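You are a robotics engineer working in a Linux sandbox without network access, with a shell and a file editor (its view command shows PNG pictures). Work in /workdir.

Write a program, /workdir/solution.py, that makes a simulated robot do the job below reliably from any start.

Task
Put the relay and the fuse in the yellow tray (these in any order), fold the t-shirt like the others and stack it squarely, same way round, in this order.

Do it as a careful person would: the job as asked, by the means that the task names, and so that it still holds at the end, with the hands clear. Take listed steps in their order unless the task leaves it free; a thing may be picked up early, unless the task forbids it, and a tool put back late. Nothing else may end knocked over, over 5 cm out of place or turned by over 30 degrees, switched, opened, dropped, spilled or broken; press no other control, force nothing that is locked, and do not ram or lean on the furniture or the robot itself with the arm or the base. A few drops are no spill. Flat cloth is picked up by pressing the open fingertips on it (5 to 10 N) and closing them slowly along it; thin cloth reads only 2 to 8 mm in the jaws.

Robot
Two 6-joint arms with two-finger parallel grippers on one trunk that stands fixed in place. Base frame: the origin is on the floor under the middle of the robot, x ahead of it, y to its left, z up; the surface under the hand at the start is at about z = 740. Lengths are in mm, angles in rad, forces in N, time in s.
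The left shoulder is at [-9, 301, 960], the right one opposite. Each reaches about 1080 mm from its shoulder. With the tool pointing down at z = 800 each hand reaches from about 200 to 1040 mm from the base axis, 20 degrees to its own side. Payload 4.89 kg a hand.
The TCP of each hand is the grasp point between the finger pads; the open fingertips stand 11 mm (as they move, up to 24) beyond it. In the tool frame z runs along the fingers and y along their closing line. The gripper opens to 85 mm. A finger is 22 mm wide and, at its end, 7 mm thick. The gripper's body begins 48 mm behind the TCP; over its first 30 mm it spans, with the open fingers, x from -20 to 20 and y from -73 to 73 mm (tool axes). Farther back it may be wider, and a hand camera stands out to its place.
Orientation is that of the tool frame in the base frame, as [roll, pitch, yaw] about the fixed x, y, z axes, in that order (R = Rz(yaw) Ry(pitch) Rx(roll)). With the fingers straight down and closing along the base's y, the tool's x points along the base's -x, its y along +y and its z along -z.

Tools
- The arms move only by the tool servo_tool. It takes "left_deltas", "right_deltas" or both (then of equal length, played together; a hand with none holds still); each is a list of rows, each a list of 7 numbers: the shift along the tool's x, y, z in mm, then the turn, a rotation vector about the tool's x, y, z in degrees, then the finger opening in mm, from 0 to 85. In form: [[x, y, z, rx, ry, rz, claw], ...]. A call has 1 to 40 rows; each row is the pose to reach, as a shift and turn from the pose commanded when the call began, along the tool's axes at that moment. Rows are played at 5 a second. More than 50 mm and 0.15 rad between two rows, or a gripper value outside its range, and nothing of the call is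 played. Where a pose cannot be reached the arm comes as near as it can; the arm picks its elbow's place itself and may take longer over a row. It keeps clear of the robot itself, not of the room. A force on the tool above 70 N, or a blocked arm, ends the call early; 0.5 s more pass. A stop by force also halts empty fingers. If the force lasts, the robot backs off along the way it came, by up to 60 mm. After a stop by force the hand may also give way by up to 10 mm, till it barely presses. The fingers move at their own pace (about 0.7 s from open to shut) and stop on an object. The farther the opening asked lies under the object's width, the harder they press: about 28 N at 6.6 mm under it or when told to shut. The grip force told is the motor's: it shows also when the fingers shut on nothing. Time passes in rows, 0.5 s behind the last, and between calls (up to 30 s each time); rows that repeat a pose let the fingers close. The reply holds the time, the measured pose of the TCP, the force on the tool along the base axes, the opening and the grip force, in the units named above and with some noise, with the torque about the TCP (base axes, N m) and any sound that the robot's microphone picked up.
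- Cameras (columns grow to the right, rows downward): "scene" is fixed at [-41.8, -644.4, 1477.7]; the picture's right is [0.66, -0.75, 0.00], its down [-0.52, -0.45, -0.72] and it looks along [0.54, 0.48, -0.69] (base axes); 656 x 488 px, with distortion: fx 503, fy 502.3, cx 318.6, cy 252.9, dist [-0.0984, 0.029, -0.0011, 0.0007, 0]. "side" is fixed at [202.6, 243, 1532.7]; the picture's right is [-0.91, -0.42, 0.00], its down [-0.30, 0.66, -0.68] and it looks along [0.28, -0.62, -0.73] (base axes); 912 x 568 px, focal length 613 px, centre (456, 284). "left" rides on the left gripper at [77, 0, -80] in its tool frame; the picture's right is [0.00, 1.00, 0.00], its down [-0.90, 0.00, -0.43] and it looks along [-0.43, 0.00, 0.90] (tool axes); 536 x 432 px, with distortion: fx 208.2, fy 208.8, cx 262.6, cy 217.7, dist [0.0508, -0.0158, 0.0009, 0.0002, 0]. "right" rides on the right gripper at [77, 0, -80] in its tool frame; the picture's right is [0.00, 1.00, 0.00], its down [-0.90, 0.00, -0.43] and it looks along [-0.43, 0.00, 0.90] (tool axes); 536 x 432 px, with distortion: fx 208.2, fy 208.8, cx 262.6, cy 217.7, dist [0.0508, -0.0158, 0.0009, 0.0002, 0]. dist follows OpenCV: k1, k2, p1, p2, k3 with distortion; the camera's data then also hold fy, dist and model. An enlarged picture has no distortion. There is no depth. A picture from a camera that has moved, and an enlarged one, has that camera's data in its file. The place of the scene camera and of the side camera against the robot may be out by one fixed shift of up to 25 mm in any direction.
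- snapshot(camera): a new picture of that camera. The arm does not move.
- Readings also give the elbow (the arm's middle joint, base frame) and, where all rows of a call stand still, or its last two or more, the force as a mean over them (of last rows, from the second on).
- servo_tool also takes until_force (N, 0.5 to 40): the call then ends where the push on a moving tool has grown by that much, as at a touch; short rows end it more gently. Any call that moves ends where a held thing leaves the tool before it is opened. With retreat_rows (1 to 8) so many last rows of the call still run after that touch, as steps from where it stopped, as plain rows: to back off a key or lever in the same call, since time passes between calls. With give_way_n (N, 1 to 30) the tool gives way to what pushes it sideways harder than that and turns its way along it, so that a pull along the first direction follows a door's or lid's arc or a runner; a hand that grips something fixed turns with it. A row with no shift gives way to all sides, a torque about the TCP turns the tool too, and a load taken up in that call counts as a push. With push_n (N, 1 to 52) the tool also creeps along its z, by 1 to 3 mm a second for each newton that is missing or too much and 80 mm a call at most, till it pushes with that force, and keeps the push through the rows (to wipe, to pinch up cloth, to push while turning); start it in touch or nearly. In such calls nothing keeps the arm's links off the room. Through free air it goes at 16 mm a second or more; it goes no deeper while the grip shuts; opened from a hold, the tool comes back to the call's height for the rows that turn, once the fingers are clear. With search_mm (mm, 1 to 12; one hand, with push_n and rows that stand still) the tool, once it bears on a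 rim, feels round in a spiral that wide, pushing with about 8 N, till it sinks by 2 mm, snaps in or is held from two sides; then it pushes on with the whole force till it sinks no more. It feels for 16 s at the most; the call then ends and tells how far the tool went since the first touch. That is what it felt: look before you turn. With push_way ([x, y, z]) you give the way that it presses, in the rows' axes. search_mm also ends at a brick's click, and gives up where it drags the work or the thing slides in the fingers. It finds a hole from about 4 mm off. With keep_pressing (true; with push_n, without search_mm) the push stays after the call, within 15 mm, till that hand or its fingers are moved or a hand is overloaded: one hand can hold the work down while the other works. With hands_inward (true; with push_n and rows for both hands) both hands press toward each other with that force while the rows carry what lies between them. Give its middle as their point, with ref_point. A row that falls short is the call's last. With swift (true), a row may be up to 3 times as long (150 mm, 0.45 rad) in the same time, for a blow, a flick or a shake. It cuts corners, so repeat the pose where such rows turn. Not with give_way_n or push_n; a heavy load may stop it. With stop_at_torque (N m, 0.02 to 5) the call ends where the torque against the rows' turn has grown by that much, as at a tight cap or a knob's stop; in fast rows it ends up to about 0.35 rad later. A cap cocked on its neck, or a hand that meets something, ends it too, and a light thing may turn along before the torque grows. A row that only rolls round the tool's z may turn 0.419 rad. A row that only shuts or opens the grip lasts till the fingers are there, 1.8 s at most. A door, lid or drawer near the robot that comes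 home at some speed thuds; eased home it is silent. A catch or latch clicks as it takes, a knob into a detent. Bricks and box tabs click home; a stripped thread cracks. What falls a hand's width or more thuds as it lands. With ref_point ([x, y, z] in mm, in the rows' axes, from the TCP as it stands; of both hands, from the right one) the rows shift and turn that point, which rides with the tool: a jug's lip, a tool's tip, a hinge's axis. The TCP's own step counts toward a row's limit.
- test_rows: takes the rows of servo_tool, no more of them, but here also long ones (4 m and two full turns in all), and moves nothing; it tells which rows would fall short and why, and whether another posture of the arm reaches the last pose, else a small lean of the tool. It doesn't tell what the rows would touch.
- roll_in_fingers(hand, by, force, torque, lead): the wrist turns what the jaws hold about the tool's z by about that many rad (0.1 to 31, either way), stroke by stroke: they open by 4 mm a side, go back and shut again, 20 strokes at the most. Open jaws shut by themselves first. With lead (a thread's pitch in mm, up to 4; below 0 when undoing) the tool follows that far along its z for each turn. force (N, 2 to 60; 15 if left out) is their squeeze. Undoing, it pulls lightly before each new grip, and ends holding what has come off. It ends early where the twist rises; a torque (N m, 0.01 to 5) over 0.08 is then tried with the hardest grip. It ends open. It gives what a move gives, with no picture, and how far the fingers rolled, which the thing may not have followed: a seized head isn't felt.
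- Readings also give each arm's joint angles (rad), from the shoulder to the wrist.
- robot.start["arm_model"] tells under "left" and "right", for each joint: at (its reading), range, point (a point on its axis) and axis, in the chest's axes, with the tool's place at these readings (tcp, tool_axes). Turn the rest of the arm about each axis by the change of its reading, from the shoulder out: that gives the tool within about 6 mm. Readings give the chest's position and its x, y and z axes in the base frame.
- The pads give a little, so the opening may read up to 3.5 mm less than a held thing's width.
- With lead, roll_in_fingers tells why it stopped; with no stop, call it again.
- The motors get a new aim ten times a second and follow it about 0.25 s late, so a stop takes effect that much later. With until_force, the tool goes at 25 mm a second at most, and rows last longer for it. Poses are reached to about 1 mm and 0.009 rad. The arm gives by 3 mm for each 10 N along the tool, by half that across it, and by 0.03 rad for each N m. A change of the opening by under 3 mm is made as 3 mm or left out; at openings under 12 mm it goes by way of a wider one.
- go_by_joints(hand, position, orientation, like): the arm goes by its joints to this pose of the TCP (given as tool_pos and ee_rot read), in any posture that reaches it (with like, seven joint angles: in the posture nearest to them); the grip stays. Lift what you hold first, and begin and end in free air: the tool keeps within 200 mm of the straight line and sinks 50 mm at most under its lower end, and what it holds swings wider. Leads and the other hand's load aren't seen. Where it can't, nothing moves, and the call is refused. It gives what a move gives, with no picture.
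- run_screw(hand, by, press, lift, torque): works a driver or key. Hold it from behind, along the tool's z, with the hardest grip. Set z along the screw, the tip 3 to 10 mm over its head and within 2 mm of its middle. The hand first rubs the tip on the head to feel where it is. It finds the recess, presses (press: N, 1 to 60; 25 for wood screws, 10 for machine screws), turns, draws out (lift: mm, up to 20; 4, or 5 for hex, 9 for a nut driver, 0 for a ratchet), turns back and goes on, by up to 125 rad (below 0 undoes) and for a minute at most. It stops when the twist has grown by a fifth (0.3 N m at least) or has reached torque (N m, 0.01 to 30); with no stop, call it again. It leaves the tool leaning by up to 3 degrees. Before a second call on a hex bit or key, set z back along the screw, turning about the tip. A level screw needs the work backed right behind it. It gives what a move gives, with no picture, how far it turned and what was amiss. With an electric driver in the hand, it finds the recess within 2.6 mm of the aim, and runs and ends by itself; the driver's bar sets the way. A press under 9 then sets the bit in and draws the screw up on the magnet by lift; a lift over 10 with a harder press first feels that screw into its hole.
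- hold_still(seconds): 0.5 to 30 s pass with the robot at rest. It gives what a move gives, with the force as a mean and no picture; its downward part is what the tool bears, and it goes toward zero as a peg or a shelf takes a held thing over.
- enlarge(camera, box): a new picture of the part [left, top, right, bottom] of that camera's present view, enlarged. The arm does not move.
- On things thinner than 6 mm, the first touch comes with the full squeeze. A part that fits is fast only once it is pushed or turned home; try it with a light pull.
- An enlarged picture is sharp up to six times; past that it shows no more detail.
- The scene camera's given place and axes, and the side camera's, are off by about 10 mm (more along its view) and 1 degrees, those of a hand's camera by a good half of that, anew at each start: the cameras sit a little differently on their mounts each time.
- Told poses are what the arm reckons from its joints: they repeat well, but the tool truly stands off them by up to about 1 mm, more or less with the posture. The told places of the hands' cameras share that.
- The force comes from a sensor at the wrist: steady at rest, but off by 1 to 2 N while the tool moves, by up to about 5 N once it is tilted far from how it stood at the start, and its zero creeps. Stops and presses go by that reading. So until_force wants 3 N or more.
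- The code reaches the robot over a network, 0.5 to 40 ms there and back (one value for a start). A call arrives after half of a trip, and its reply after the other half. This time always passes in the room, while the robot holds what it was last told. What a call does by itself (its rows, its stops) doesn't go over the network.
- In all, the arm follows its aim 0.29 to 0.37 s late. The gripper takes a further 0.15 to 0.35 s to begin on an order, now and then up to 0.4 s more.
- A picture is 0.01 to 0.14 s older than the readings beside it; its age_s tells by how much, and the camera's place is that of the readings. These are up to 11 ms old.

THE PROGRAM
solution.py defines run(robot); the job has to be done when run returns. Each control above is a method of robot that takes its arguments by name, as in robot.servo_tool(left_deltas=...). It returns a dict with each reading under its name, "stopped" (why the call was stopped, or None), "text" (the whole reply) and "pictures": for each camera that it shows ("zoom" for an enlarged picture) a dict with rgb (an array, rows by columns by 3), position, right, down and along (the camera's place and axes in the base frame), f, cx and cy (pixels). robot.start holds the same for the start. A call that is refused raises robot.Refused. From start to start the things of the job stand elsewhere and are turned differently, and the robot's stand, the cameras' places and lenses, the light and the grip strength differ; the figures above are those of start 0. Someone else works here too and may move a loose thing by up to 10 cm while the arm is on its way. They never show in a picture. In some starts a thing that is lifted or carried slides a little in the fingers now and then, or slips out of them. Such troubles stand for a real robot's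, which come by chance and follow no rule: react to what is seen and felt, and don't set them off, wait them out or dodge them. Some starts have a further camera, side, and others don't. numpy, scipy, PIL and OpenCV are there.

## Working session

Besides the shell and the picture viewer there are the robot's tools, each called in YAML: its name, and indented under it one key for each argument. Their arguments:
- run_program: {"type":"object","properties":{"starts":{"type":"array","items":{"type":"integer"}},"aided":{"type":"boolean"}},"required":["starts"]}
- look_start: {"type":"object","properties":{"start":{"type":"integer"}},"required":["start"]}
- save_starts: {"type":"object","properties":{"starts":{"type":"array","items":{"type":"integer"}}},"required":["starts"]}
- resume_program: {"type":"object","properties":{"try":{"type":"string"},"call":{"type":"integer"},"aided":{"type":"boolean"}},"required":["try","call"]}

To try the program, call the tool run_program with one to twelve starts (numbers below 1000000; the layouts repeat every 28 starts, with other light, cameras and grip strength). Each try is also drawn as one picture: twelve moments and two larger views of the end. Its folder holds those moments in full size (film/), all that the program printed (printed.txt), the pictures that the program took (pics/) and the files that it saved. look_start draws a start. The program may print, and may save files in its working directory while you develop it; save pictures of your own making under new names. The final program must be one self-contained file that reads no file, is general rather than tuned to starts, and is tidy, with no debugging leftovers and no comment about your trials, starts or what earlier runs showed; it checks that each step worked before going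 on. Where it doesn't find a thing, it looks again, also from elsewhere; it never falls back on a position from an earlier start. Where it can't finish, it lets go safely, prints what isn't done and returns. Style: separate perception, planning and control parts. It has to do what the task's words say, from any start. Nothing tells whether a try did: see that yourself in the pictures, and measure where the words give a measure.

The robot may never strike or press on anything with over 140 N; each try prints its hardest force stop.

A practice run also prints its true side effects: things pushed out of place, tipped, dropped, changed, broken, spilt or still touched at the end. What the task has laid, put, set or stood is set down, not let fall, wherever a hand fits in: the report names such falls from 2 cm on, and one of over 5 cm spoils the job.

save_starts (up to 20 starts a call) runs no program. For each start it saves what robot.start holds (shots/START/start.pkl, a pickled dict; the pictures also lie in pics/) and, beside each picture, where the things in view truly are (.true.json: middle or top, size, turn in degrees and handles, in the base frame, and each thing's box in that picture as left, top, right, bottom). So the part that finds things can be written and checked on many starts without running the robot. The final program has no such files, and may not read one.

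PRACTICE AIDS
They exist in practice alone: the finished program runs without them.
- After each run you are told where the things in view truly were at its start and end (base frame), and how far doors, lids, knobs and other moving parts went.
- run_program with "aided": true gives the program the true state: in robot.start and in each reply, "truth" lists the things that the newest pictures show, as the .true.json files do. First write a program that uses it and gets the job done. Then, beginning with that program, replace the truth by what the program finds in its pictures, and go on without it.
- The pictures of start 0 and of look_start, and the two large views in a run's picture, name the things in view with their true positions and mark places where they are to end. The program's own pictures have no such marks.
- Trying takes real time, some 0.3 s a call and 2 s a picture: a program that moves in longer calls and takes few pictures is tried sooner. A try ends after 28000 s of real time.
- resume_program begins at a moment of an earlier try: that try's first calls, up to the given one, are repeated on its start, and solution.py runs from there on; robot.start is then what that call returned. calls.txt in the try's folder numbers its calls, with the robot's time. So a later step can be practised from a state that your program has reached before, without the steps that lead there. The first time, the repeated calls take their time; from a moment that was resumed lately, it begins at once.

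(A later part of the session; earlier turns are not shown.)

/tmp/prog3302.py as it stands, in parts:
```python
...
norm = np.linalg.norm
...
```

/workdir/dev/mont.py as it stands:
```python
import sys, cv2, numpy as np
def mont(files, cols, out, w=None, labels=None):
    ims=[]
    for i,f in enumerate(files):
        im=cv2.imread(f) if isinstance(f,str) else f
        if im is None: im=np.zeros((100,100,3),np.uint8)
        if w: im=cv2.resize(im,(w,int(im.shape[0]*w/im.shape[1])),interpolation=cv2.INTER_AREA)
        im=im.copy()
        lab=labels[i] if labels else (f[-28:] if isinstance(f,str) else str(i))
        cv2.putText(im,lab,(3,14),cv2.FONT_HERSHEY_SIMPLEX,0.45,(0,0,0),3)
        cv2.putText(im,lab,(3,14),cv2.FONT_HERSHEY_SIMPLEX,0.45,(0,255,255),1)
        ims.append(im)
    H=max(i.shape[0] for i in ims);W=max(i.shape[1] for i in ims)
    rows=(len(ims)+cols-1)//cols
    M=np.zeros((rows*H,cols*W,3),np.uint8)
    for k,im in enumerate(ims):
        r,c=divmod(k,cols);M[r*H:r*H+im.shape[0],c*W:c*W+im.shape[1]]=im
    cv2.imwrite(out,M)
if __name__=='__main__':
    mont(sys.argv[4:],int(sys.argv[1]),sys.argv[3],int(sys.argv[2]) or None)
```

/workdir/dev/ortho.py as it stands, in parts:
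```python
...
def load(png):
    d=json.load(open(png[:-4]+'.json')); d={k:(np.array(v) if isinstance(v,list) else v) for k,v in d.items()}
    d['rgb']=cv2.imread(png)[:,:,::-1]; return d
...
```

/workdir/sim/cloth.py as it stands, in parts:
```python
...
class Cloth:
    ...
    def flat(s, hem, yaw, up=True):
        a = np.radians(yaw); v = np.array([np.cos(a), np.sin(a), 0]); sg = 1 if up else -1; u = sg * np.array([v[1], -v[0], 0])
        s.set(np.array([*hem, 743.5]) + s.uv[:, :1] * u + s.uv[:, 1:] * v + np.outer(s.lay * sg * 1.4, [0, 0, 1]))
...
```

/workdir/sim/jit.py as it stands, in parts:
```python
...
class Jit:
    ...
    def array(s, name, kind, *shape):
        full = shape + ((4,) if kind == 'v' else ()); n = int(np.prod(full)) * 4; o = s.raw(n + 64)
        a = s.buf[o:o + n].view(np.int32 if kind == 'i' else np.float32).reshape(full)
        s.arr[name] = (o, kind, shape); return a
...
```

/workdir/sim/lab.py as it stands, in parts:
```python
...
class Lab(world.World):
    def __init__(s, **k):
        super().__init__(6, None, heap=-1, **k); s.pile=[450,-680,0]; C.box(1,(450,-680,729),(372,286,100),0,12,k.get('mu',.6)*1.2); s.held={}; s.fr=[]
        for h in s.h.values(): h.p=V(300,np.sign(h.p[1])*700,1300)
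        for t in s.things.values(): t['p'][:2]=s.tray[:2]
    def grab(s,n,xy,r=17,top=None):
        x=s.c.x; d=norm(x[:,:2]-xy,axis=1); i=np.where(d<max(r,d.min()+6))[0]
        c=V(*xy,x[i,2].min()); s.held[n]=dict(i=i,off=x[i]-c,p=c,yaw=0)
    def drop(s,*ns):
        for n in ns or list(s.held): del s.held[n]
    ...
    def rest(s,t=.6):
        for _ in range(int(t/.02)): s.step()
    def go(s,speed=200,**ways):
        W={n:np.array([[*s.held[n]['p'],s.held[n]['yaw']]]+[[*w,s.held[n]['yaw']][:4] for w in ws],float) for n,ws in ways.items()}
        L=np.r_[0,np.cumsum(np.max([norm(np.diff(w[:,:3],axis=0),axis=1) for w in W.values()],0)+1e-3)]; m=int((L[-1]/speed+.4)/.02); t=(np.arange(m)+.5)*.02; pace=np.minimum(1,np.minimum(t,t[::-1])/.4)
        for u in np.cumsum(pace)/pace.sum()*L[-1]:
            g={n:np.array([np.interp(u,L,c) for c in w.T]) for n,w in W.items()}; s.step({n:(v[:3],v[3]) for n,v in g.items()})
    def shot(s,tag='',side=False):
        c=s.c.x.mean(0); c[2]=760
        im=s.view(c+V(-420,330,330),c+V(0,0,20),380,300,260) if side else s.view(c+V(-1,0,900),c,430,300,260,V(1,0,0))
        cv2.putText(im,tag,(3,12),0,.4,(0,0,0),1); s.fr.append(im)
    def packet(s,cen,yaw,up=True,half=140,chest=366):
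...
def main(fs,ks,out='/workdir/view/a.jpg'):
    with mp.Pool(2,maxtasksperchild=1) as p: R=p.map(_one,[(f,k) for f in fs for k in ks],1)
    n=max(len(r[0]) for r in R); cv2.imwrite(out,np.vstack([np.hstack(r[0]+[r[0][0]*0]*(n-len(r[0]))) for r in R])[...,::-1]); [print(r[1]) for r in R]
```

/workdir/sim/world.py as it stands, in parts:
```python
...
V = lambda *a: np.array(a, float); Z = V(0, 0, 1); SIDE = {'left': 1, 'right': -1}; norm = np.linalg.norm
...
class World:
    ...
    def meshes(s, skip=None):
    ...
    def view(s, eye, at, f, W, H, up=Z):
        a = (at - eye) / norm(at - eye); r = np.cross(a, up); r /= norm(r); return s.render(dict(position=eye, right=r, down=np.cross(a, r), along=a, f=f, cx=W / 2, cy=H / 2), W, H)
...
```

View /workdir/view/a.jpg

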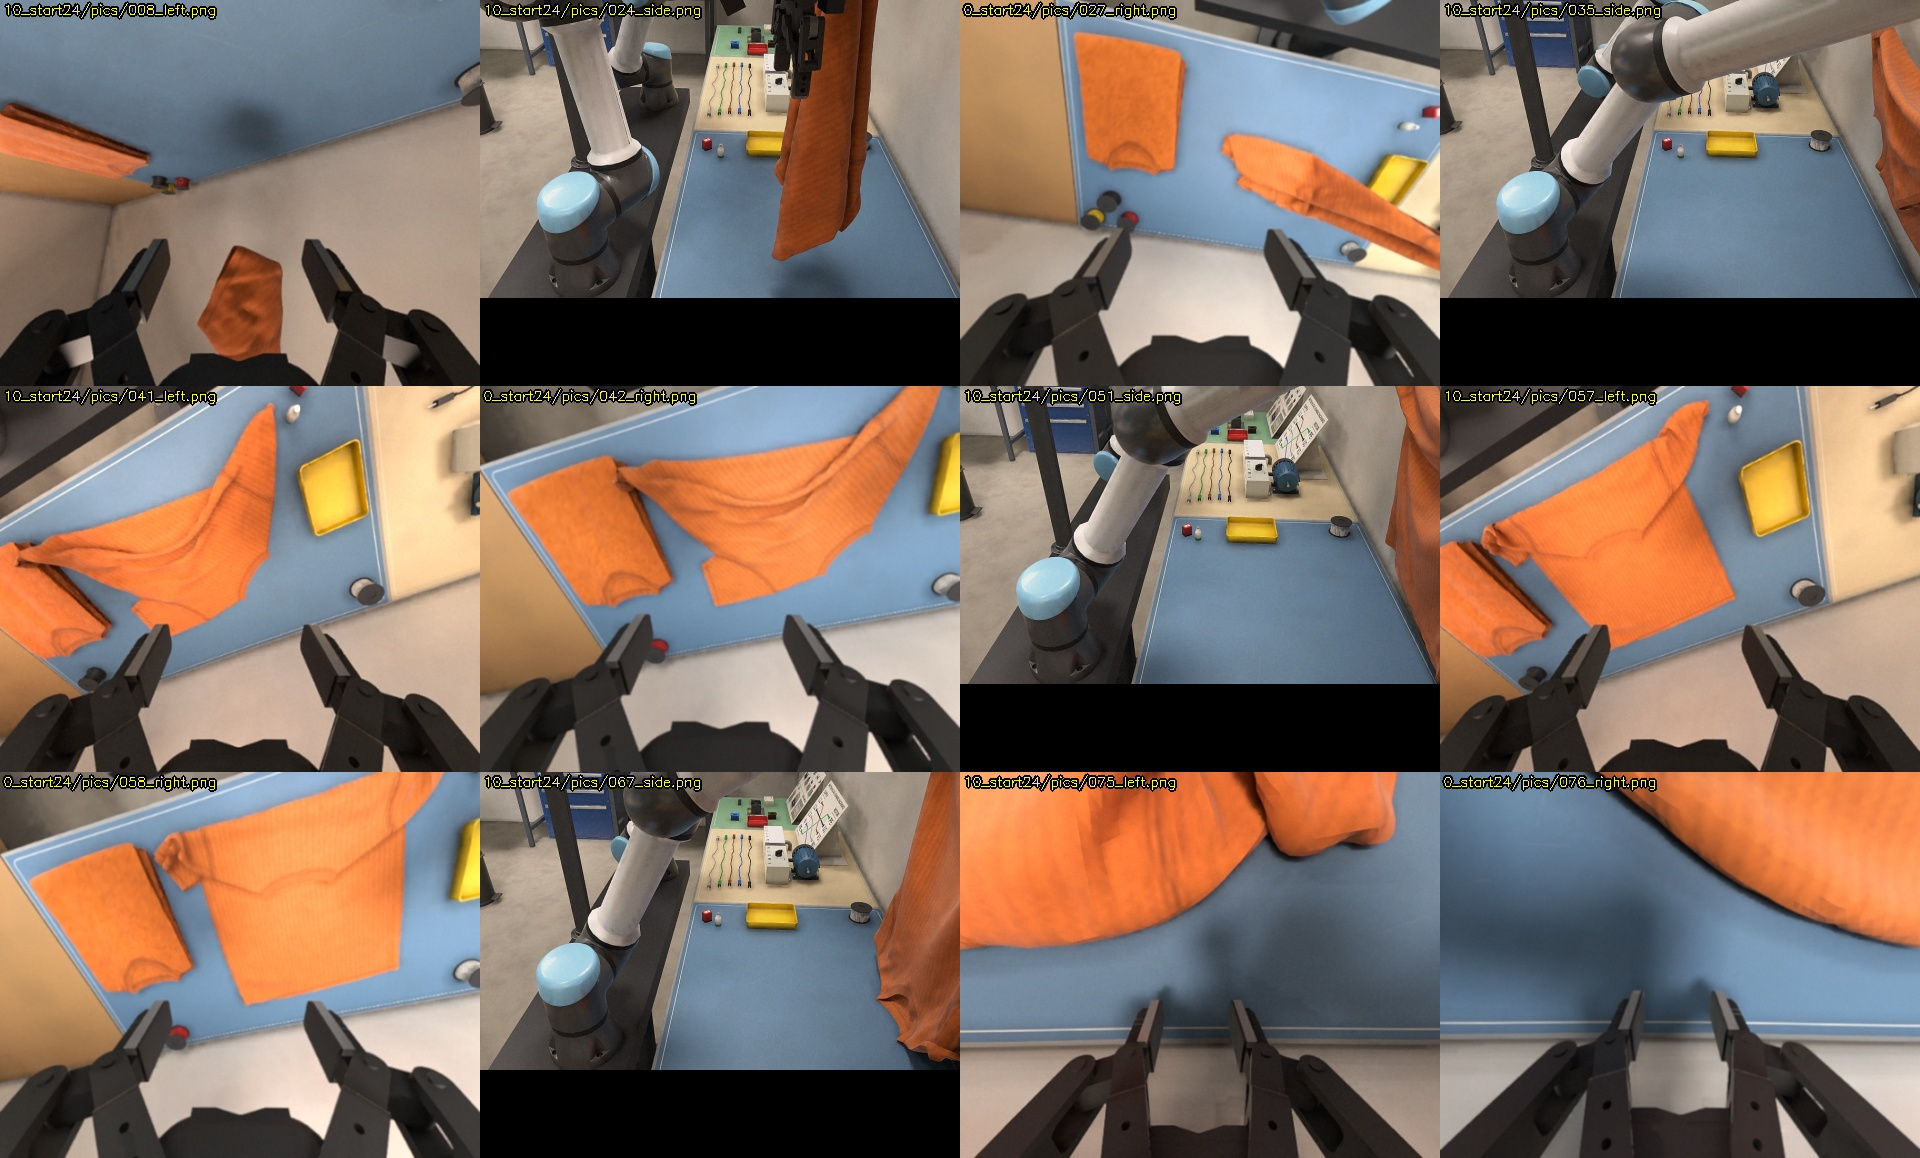

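```bash
cd /workdir/sim; python3 - <<'E'
import re
s=open('lab.py').read()
s=s.replace("for t in s.things.values(): t['p'][:2]=s.tray[:2]","for t in s.things.values(): t['p'][:2]=s.tray[:2]\n    def meshes(s,skip=None):\n        h,s.h=s.h,{}; M=super().meshes(); s.h=h; return M")
s=s.replace("s.view(c+V(-420,330,330),c+V(0,0,20),380,300,260)","s.view(c+V(-330,-420,330),c+V(0,0,20),380,300,260)")
open('lab.py','w').write(s)
E
cat > tr.py <<'E'
from lab import *
import sys
def w2(a): return V(np.cos(np.radians(a)),np.sin(np.radians(a)))
def D(s):
    s.packet((450,-370),0); s.grab('l',V(290,-497)); s.grab('r',V(545,-497))
    s.go(l=[(290,-505,800),(290,-560,800),(290,-600,783)],r=[(545,-505,800),(545,-560,800),(545,-600,783)]); s.drop(); s.rest(.4); s.shot()
    s.grab('r',V(450,-600)); z=s.held['r']['p'][2]; s.go(120,r=[(450,-700,z+3)]); s.shot('',1); s.go(120,r=[(450,-810,z+3)]); s.shot(''); s.drop()
def D2(s):
    s.packet((450,-370),0); s.grab('l',V(290,-497)); s.grab('r',V(545,-497))
    s.go(l=[(290,-505,800),(290,-560,800),(290,-600,783)],r=[(545,-505,800),(545,-560,800),(545,-600,783)]); s.drop(); s.rest(.4); s.shot()
    s.grab('r',V(450,-575)); z=s.held['r']['p'][2]; s.go(120,r=[(450,-700,z+3)]); s.shot('',1); s.go(120,r=[(450,-785,z+3)]); s.shot(''); s.drop()
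def trailer(p0,a0,p1,a1,ell=312,k=.35,n=24):
    A,B=p0-ell*w2(a0),p1-ell*w2(a1); L=norm(B-A); c=[A,A+k*L*w2(a0),B-k*L*w2(a1)*.5,B]; out=[]
    for t in np.linspace(0,1,n)[1:]:
        P=(1-t)**3*c[0]+3*t*(1-t)**2*c[1]+3*t*t*(1-t)*c[2]+t**3*c[3]; d=(1-t)**2*(c[1]-c[0])+2*t*(1-t)*(c[2]-c[1])+t*t*(c[3]-c[2])
        a=np.degrees(np.arctan2(d[1],d[0])); a=a0+(a-a0+180)%360-180; out.append((*(P+ell*w2(a)),a-a0))
    return out
def R(s,z=800,cx=450):
    s.packet((cx,-300),90); s.shot(); p=V(cx+125,-470); s.grab('r',p); W=trailer(p,-53.6,V(450-170,-680-125),-143.6)
    s.go(160,r=[(*p,z)]+[(x,y,z,a) for x,y,a in W[:12]]); s.shot('',1); s.go(160,r=[(x,y,z,a) for x,y,a in W[12:]]+[(*W[-1][:2],783,-90)]); s.shot('',1); s.drop()
def Rhi(s): R(s,850)
if __name__=='__main__': main([globals()[n] for n in sys.argv[1].split(',')],[dict(Lg=L,h=20.) for L in eval(sys.argv[2])])
E
time python3 tr.py D,D2,R,Rhi [12,20]
```

```text
D {'Lg': 12, 'h': 20.0} [('edges', [26.0, -3.0, 44.0, -7.0]), ('top', 40), ('fill', 0.93), ('front', True), ('neck', [183.0, -2.0])]
D {'Lg': 20, 'h': 20.0} [('edges', [26.0, -1.0, 32.0, -2.0]), ('top', 36), ('fill', 0.96), ('front', True), ('neck', [182.0, -6.0])]
D2 {'Lg': 12, 'h': 20.0} [('edges', [22.0, 4.0, 31.0, 10.0]), ('top', 43), ('fill', 0.93), ('front', True), ('neck', [177.0, -17.0])]
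D2 {'Lg': 20, 'h': 20.0} [('edges', [23.0, 5.0, 40.0, 1.0]), ('top', 41), ('fill', 0.92), ('front', True), ('neck', [177.0, -9.0])]
R {'Lg': 12, 'h': 20.0} [('edges', [51.0, -15.0, -42.0, 109.0]), ('top', 41), ('fill', 0.9), ('front', True), ('neck', [205.0, -129.0])]
R {'Lg': 20, 'h': 20.0} [('edges', [64.0, -2.0, -38.0, 134.0]), ('top', 41), ('fill', 0.92), ('front', True), ('neck', [194.0, -154.0])]
Rhi {'Lg': 12, 'h': 20.0} [('edges', [53.0, -8.0, -50.0, 105.0]), ('top', 41), ('fill', 0.87), ('front', True), ('neck', [209.0, -137.0])]
Rhi {'Lg': 20, 'h': 20.0} [('edges', [57.0, -8.0, -40.0, 111.0]), ('top', 43), ('fill', 0.92), ('front', True), ('neck', [201.0, -128.0])]
real	0m29.070s
user	0m56.264s
sys	0m0.428s
```

View /workdir/view/a.jpg

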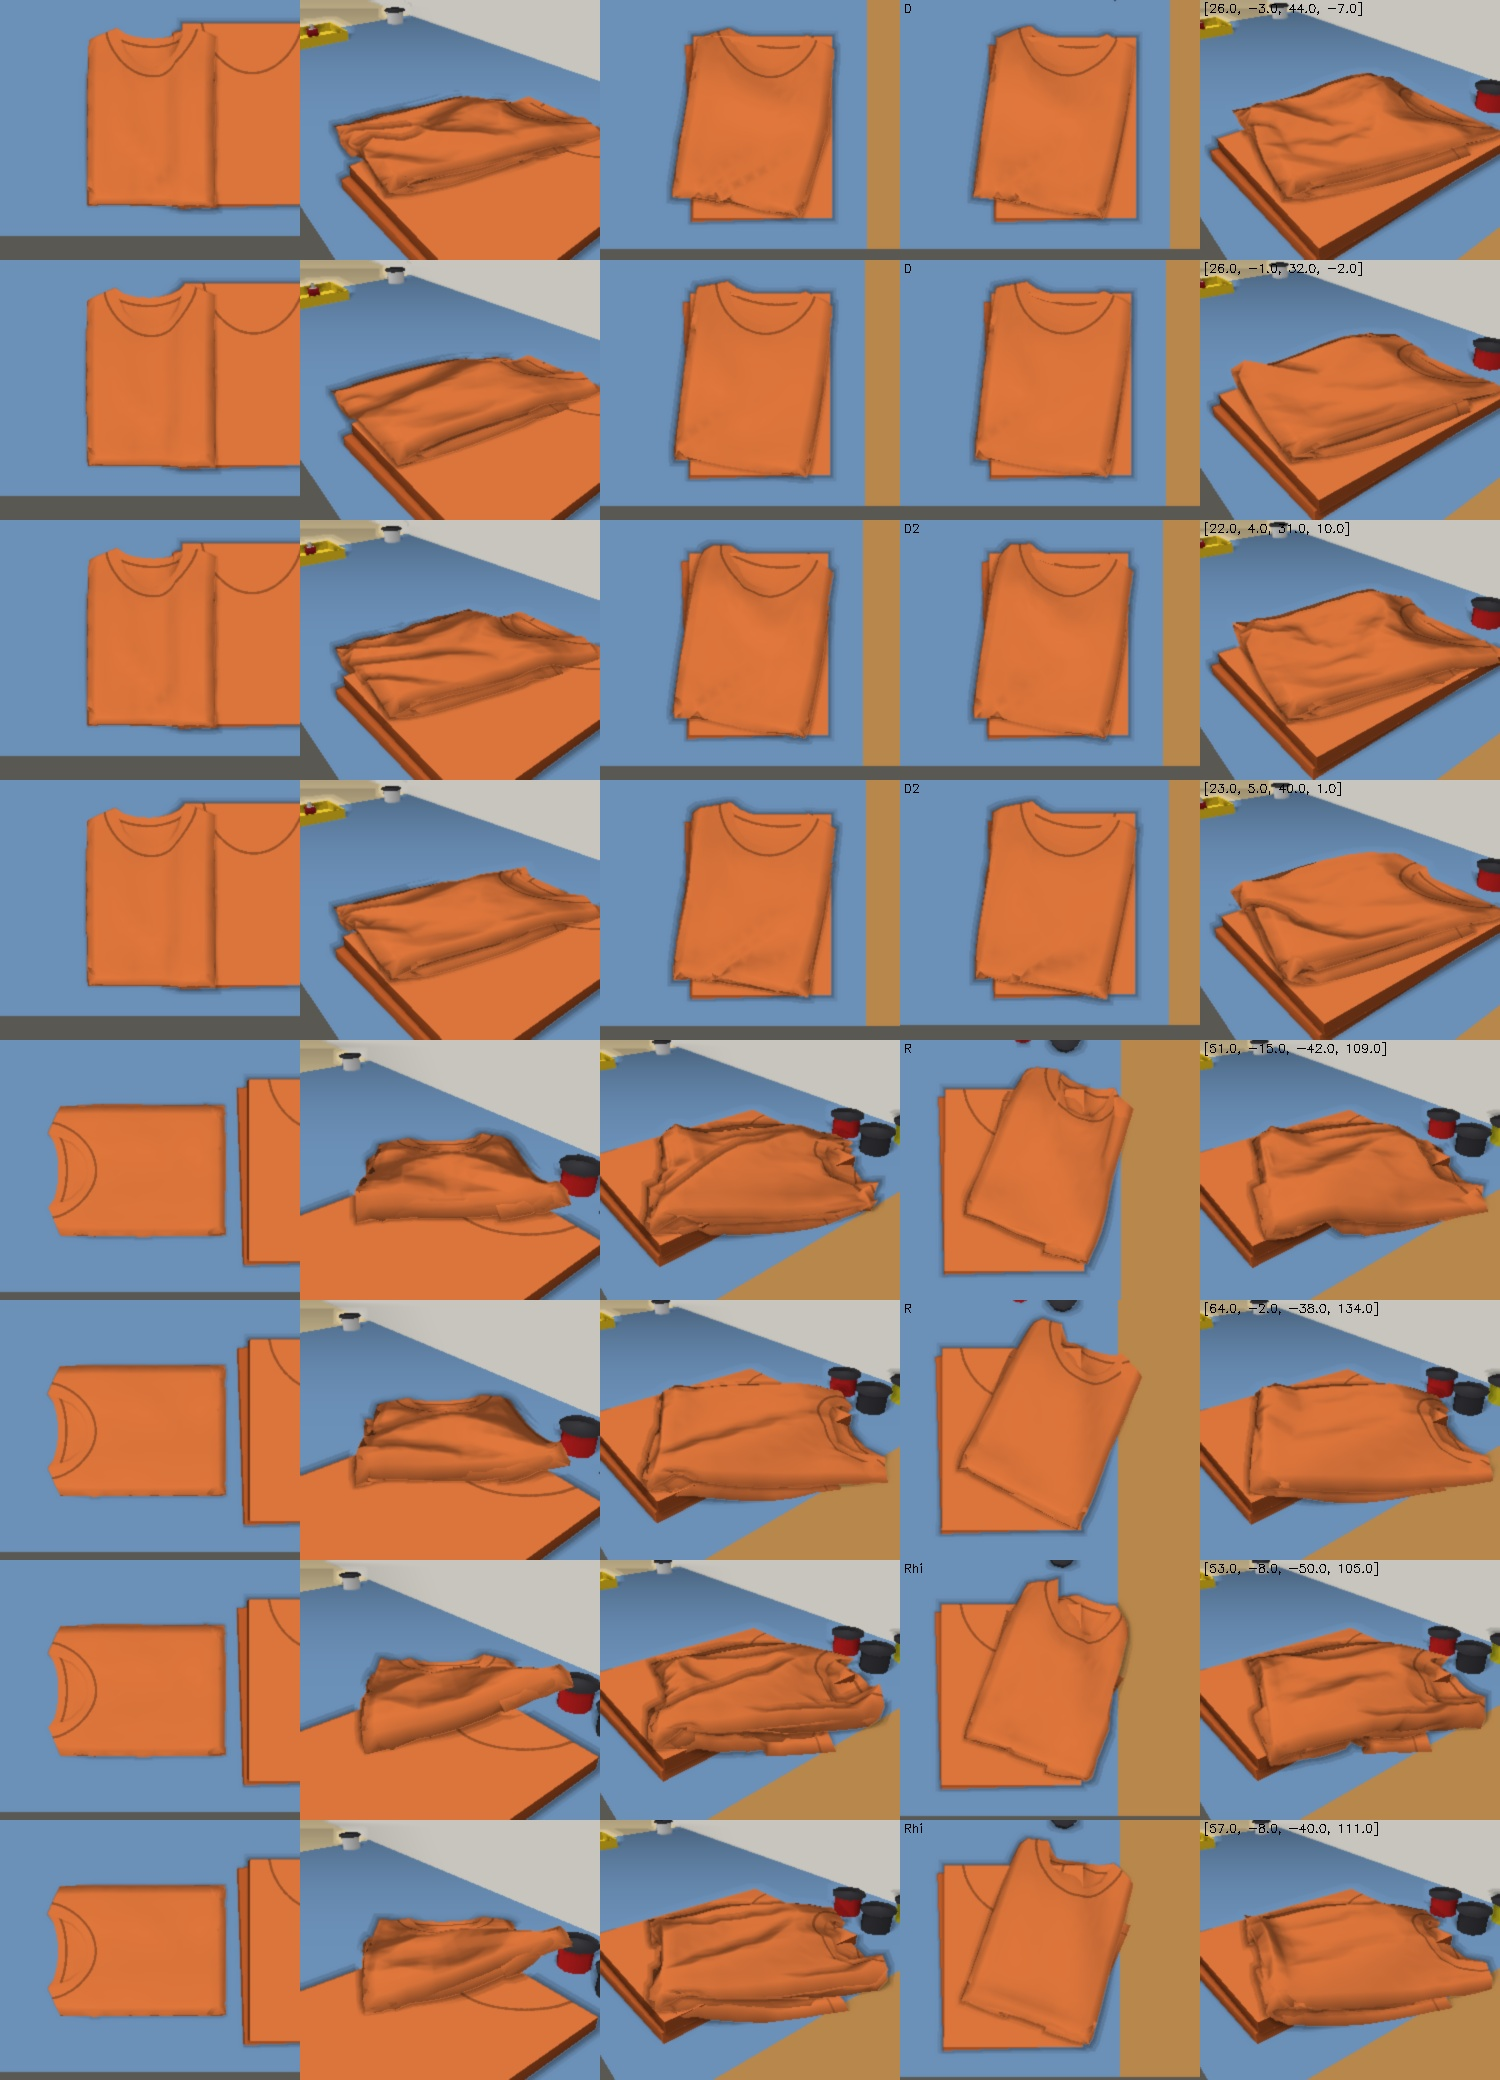

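```bash
cd /workdir/sim; cat > tf.py <<'E'
from lab import *
import sys
def w2(a): return V(np.cos(np.radians(a)),np.sin(np.radians(a)))
X0,YH=440,-545   # axis x, hem y
def arc(p,q,h,z1=750):
    return [(*(p+(q-p)*(1-np.cos(a))/2),744+h*np.sin(a)+(z1-744)*a/np.pi) for a in np.linspace(0,np.pi,9)[1:]]
def strip(s,tipfar=True):
    s.c.flat((X0,YH),90,False); s.c.set(s.c.x+[0,0,1]); s.pile=[450,-700,0]; C.box(1,(450,-700,729),(372,286,100),0,12,.7); s.rest(.3)
    W=lambda u,v:V(X0+u,YH+v)
    for g in (-1,1):
        a=W(g*335,450); b=W(g*222,30); s.grab('l',a); s.grab('r',b); f=141
        s.go(250,l=arc(a,W(g*(2*f-335),450),150),r=arc(b,W(g*(2*f-222),30),65)); s.drop(); s.rest(.3)
    return W
def fold(s,W,turn,u=118,v=600,H=325,end=None):
    s.grab('l',W(u,v)); s.grab('r',W(-u,v)); P=W(0,110); l=[];r=[]
    def add(c,a,z): e=w2(a-90); l.append((*(c+u*e),z,a-90)); r.append((*(c-u*e),z,a-90))
    for t in np.linspace(0,1,6)[1:]: add(W(0,v-(v-390)*t*t*.9-10*t),90,744+H*np.sin(t*np.pi/2)*.97)
    R=280
    if turn:
        for t in np.linspace(0,1,9)[1:]: add(P+V(50,90)*t+R*w2(90+turn*t),90+turn*t,744+H)
        P=P+V(50,90)
    s.go(250,l=l,r=r); s.shot('',1); l.clear(); r.clear(); a=90+turn; F=P+(R-70)*w2(a)
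    for t in np.linspace(0,1,8)[1:]: add(F-w2(a)*(v-288-6)*np.sin(t*np.pi/2),a,762+(H-18)*np.cos(t*np.pi/2)*(1-.25*np.sin(t*np.pi)))
    s.go(250,l=l,r=r); s.drop(); s.rest(.4); s.shot()
def A(s): W=strip(s); s.shot(); fold(s,W,90)
def B(s): W=strip(s); s.shot(); fold(s,W,0)
def A2(s): W=strip(s); s.shot(); fold(s,W,90,u=125,v=540,H=265)
if __name__=='__main__': main([globals()[n] for n in sys.argv[1].split(',')],[dict(Lg=L,h=20.) for L in eval(sys.argv[2])])
E
time python3 tf.py A,B,A2 [12,20]
```

```text
A {'Lg': 12, 'h': 20.0} [('edges', [-0.0, 22.0, 361.0, -310.0]), ('top', 40), ('fill', 0.48), ('front', True), ('neck', [142.0, 352.0])]
A {'Lg': 20, 'h': 20.0} [('edges', [23.0, 32.0, 365.0, -304.0]), ('top', 66), ('fill', 0.47), ('front', True), ('neck', [187.0, 353.0])]
B {'Lg': 12, 'h': 20.0} [('edges', [-57.0, -40.0, 337.0, -266.0]), ('top', 29), ('fill', 0.71), ('front', True), ('neck', [-20.0, 129.0])]
B {'Lg': 20, 'h': 20.0} [('edges', [-28.0, -35.0, 339.0, -259.0]), ('top', 45), ('fill', 0.63), ('front', True), ('neck', [-9.0, 138.0])]
A2 {'Lg': 12, 'h': 20.0} [('edges', [6.0, 18.0, 350.0, -291.0]), ('top', 43), ('fill', 0.54), ('front', True), ('neck', [168.0, 345.0])]
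A2 {'Lg': 20, 'h': 20.0} [('edges', [-49.0, 24.0, 381.0, -298.0]), ('top', 74), ('fill', 0.47), ('front', True), ('neck', [57.0, 322.0])]
real	0m27.354s
user	0m53.142s
sys	0m0.283s
```

View /workdir/view/a.jpg

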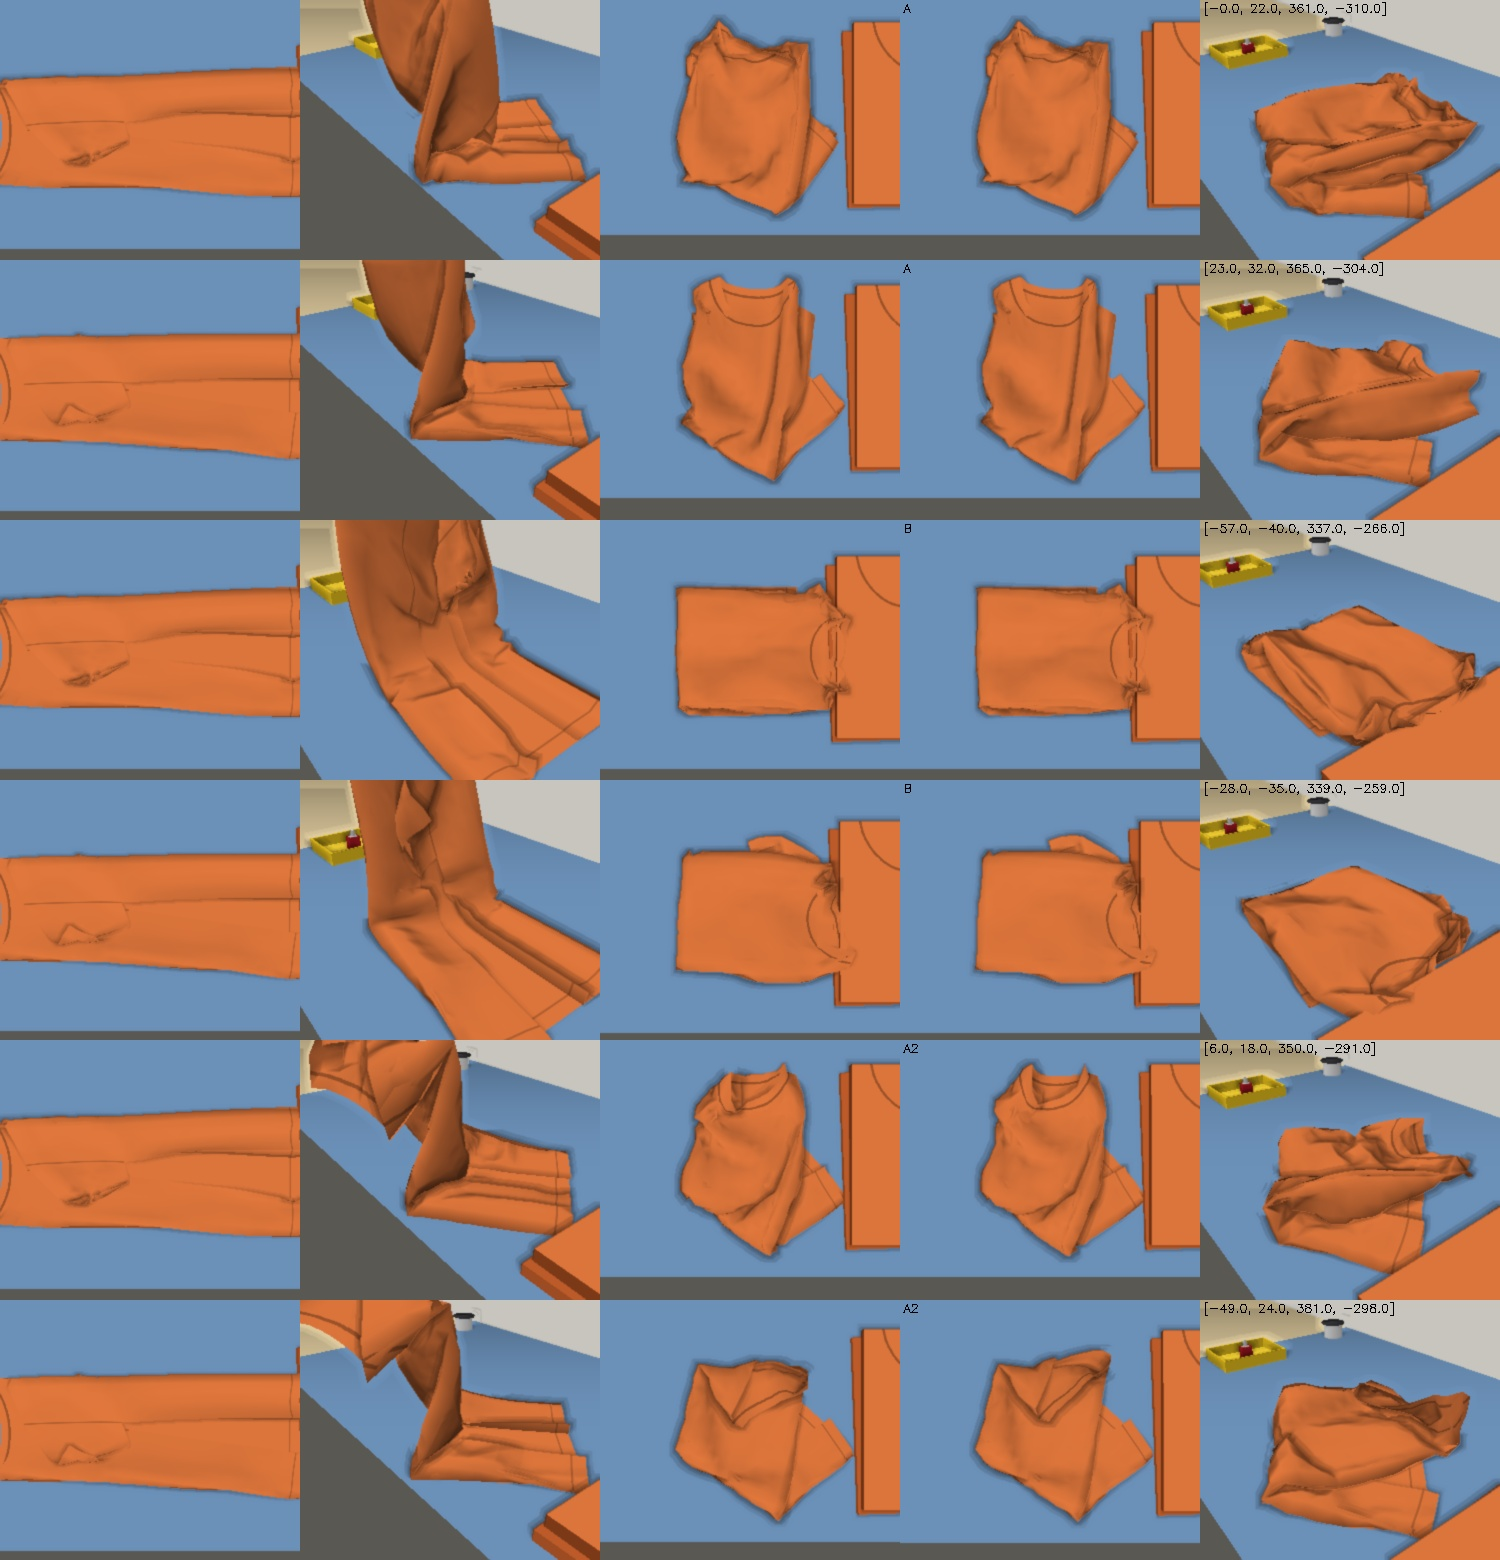

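```bash
cd /workdir; ls runs/004_start0/pics runs/004_start8/pics | tr '\n' ' '; cat dev/e2.py; python3 - <<'E'
import json,glob,pickle,numpy as np
for k in range(28):
    th={}
    for f in glob.glob(f'/workdir/shots/{k}/pics/*.true.json'):
        for t in json.load(open(f))['things']: th.setdefault(t['name'],{}).update(t)
    st=pickle.load(open(f'shots/{k}/start.pkl','rb'))
    g=lambda n:(th[n].get('centre'),th[n].get('yaw')) if n in th else None
    print(k,'L',np.round(st['left_tool_pos']).astype(int).tolist(),'R',np.round(st['right_tool_pos']).astype(int).tolist(),'rel',g('relay'),'fu',g('fuse'),'heap',th['orange t-shirt']['centre'],th['orange t-shirt'].get('top_z'),list(st['pictures']).__len__())
print(th['orange t-shirt'],th['relay'],th['fuse'],th['yellow tray'])
E
```

```text
runs/004_start0/pics: 000_left.json 000_left.png 000_right.json 000_right.png 000_scene.json 000_scene.png 000_side.json 000_side.png 002_left.json 002_left.png 003_right.json 003_right.png 004_zoom.json 004_zoom.png 005_zoom.json 005_zoom.png 007_left.json 007_left.png 008_right.json 008_right.png  runs/004_start8/pics: 000_left.json 000_left.png 000_right.json 000_right.png 000_scene.json 000_scene.png 000_side.json 000_side.png 002_left.json 002_left.png 003_right.json 003_right.png 004_zoom.json 004_zoom.png 005_zoom.json 005_zoom.png 007_left.json 007_left.png 008_right.json 008_right.png def run(robot):
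    import os
    print('T0', time.time(), os.cpu_count())
    b = Bot(robot)
    t = b.shirt(); c = np.array(t['centre'])
    x = min(c[0] - 130, 600)
    o = b.move(right=(V(x, c[1] - 250, 1250), Ry(-10) @ down(0)), left=(V(x, max(c[1] + 300, 0), 1250), Ry(-10) @ down(0)))
    b.say('look'); b.snap('left'); b.snap('right')
    z = robot.enlarge(camera='right', box=[134, 60, 402, 276])['pictures']['zoom']
    print({k: (v.shape if k == 'rgb' else v) for k, v in z.items()}); b.say('zoom')
    z = robot.enlarge(camera='right', box=[200, 100, 400, 160])['pictures']['zoom']
    print({k: (v.shape if k == 'rgb' else v) for k, v in z.items()}); b.say('zoom')
    b.grip({'left': 0, 'right': 0}); b.snap('left'); b.snap('right')
    b.say('shut')
    print('T1', time.time())
0 L [560, -25, 1050] R [502, -565, 1117] rel ([383.0, -77.0, 758.0], -53.0) fu ([370.0, -205.0, 765.0], -26.0) heap [533.0, -529.0, 785.0] 873.0 4
1 L [383, -62, 1113] R [480, -558, 1068] rel ([390.0, -70.0, 758.0], 150.0) fu ([502.0, -245.0, 765.0], -29.0) heap [562.0, -547.0, 785.0] 873.0 4
2 L [638, 226, 1049] R [556, -229, 1064] rel ([602.0, 146.0, 758.0], 168.0) fu ([657.0, -46.0, 765.0], -28.0) heap [885.0, -199.0, 785.0] 873.0 4
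3 L [506, 244, 1079] R [567, -197, 1069] rel ([652.0, 81.0, 758.0], -57.0) fu ([642.0, 184.0, 765.0], -98.0) heap [956.0, -98.0, 785.0] 873.0 4
4 L [546, 124, 1056] R [604, -276, 1097] rel ([396.0, 43.0, 758.0], -90.0) fu ([353.0, -103.0, 765.0], 104.0) heap [611.0, -171.0, 785.0] 873.0 4
5 L [546, 517, 1119] R [551, -104, 1058] rel ([418.0, 399.0, 758.0], 98.0) fu ([263.0, 252.0, 765.0], 157.0) heap [618.0, -68.0, 785.0] 873.0 4
6 L [530, 181, 1099] R [519, -213, 1116] rel ([239.0, 64.0, 758.0], -3.0) fu ([478.0, 36.0, 765.0], -135.0) heap [570.0, -234.0, 785.0] 873.0 4
7 L [591, 174, 1121] R [672, -291, 1043] rel ([476.0, 233.0, 758.0], -109.0) fu ([518.0, -92.0, 765.0], -135.0) heap [754.0, -235.0, 785.0] 873.0 4
8 L [514, 581, 1062] R [474, 24, 1105] rel ([580.0, 264.0, 758.0], -17.0) fu ([433.0, 370.0, 765.0], 85.0) heap [746.0, 93.0, 785.0] 873.0 4
9 L [597, 214, 1060] R [630, -242, 1038] rel ([662.0, -80.0, 758.0], 82.0) fu ([596.0, 100.0, 765.0], 51.0) heap [826.0, -227.0, 785.0] 873.0 4
10 L [472, -50, 1111] R [432, -557, 1077] rel ([434.0, -175.0, 758.0], -73.0) fu ([575.0, -114.0, 765.0], 175.0) heap [752.0, -612.0, 785.0] 873.0 4
11 L [469, -73, 1048] R [499, -524, 1020] rel ([727.0, -333.0, 758.0], -29.0) fu ([557.0, -388.0, 765.0], 175.0) heap [860.0, -689.0, 785.0] 873.0 4
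12 L [648, 323, 1036] R [638, -259, 1074] rel ([581.0, 163.0, 758.0], 116.0) fu ([651.0, 127.0, 765.0], -135.0) heap [878.0, -174.0, 785.0] 873.0 4
13 L [565, 285, 1021] R [539, -152, 1068] rel ([636.0, 82.0, 758.0], -123.0) fu ([776.0, 85.0, 765.0], 151.0) heap [840.0, -154.0, 785.0] 873.0 4
14 L [680, 237, 1048] R [616, -215, 1035] rel ([697.0, 131.0, 758.0], 111.0) fu ([632.0, -24.0, 765.0], -115.0) heap [833.0, -137.0, 785.0] 873.0 4
15 L [635, 132, 1042] R [614, -402, 1076] rel ([281.0, 80.0, 758.0], -112.0) fu ([427.0, -60.0, 765.0], 65.0) heap [493.0, -345.0, 785.0] 873.0 4
16 L [715, 296, 1018] R [625, -314, 1036] rel ([523.0, 38.0, 758.0], 123.0) fu ([539.0, 212.0, 765.0], 28.0) heap [716.0, -181.0, 785.0] 873.0 4
17 L [601, 253, 1121] R [664, -253, 1064] rel ([505.0, 166.0, 758.0], -178.0) fu ([623.0, 175.0, 765.0], 59.0) heap [727.0, -170.0, 785.0] 873.0 4
18 L [626, 283, 1099] R [539, -269, 1059] rel ([377.0, 116.0, 758.0], 152.0) fu ([448.0, 91.0, 765.0], 22.0) heap [687.0, -250.0, 785.0] 873.0 4
19 L [633, 495, 1062] R [548, -119, 1101] rel ([563.0, 332.0, 758.0], 32.0) fu ([677.0, 178.0, 765.0], -88.0) heap [779.0, -174.0, 785.0] 873.0 4
20 L [600, 312, 1086] R [535, -168, 1107] rel ([368.0, 305.0, 758.0], 129.0) fu ([331.0, 95.0, 765.0], 166.0) heap [530.0, -185.0, 785.0] 873.0 4
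21 L [510, 232, 1084] R [537, -294, 1030] rel ([732.0, 38.0, 758.0], 92.0) fu ([668.0, 19.0, 765.0], -101.0) heap [849.0, -161.0, 785.0] 873.0 4
22 L [635, 249, 1089] R [545, -132, 1115] rel ([290.0, 170.0, 758.0], 12.0) fu ([391.0, 82.0, 765.0], 89.0) heap [590.0, -113.0, 785.0] 873.0 4
23 L [506, 242, 1020] R [621, -192, 1054] rel ([523.0, 120.0, 758.0], 56.0) fu ([532.0, 270.0, 765.0], -138.0) heap [697.0, -220.0, 785.0] 873.0 4
24 L [652, 241, 1045] R [538, -156, 1125] rel ([269.0, 185.0, 758.0], -145.0) fu ([319.0, 136.0, 765.0], -176.0) heap [588.0, -281.0, 785.0] 873.0 4
25 L [590, 118, 1108] R [652, -378, 1045] rel ([273.0, 162.0, 758.0], -4.0) fu ([395.0, -23.0, 765.0], 79.0) heap [517.0, -272.0, 785.0] 873.0 4
26 L [604, 406, 1083] R [554, -86, 1082] rel ([424.0, 200.0, 758.0], -42.0) fu ([280.0, 318.0, 765.0], 89.0) heap [561.0, -129.0, 785.0] 873.0 4
27 L [573, 194, 1035] R [629, -308, 1029] rel ([556.0, -41.0, 758.0], 178.0) fu ([702.0, -49.0, 765.0], -139.0) heap [798.0, -227.0, 785.0] 873.0 4
{'name': 'orange t-shirt', 'centre': [798.0, -227.0, 785.0], 'corners': [[640.0, -253.0, 742.0], [824.0, -371.0, 741.0], [897.0, -200.0, 830.0], [752.0, -127.0, 741.0]], 'top_z': 873.0, 'own_corners': [[801.0, -216.0, 795.0], [711.0, -225.0, 741.0], [778.0, -209.0, 741.0], [779.0, -351.0, 741.0]], 'lies_open': 0.13, 'neck': [787.0, -264.0, 744.0], 'box': [-19, 200, 116, 346]} {'name': 'relay', 'centre': [556.0, -41.0, 758.0], 'size': [28.0, 22.0, 36.0], 'yaw': 178.0, 'tilt': 0, 'foot_top_z': [740.0, 776.0], 'box': [96, 144, 129, 167]} {'name': 'fuse', 'centre': [702.0, -49.0, 765.0], 'size': [22.0, 22.0, 50.0], 'yaw': -139.0, 'tilt': 0, 'foot_top_z': [740.0, 790.0], 'box': [118, 226, 143, 248]} {'name': 'yellow tray', 'top': [580.0, 179.0, 744.0], 'size': [130.0, 170.0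, 30.0], 'yaw': -5.0, 'centre': [580.0, 179.0, 755.0], 'tilt': 0, 'foot_top_z': [740.0, 770.0], 'box': [198, 124, 312, 214]}
```

```bash
cd /workdir; python3 dev/mont.py 4 480 view/a.jpg runs/004_start{0,8,13,3,20,10}/pics/00{2_left,3_right}.png; python3 - <<'E'
import json,glob,numpy as np
for k in range(28):
    th={}
    for f in glob.glob(f'/workdir/shots/{k}/pics/*.true.json'):
        for t in json.load(open(f))['things']: th.setdefault(t['name'],{}).update(t)
    t=th['orange t-shirt']; d=np.array(t['own_corners'][3][:2])-t['centre'][:2]; print(k,round(np.hypot(*d)),round(np.degrees(np.arctan2(d[1],d[0]))),end=' | ')
E
```

```text
0 125 -93 | 1 126 -76 | 2 126 -101 | 3 125 -74 | 4 126 -56 | 5 125 -86 | 6 125 -93 | 7 125 -87 | 8 125 -59 | 9 126 -71 | 10 126 -69 | 11 126 -85 | 12 126 -87 | 13 124 -93 | 14 126 -57 | 15 125 -81 | 16 125 -93 | 17 125 -54 | 18 125 -69 | 19 126 -58 | 20 126 -80 | 21 126 -100 | 22 126 -99 | 23 125 -85 | 24 125 -74 | 25 126 -89 | 26 126 -68 | 27 125 -99 | 
```

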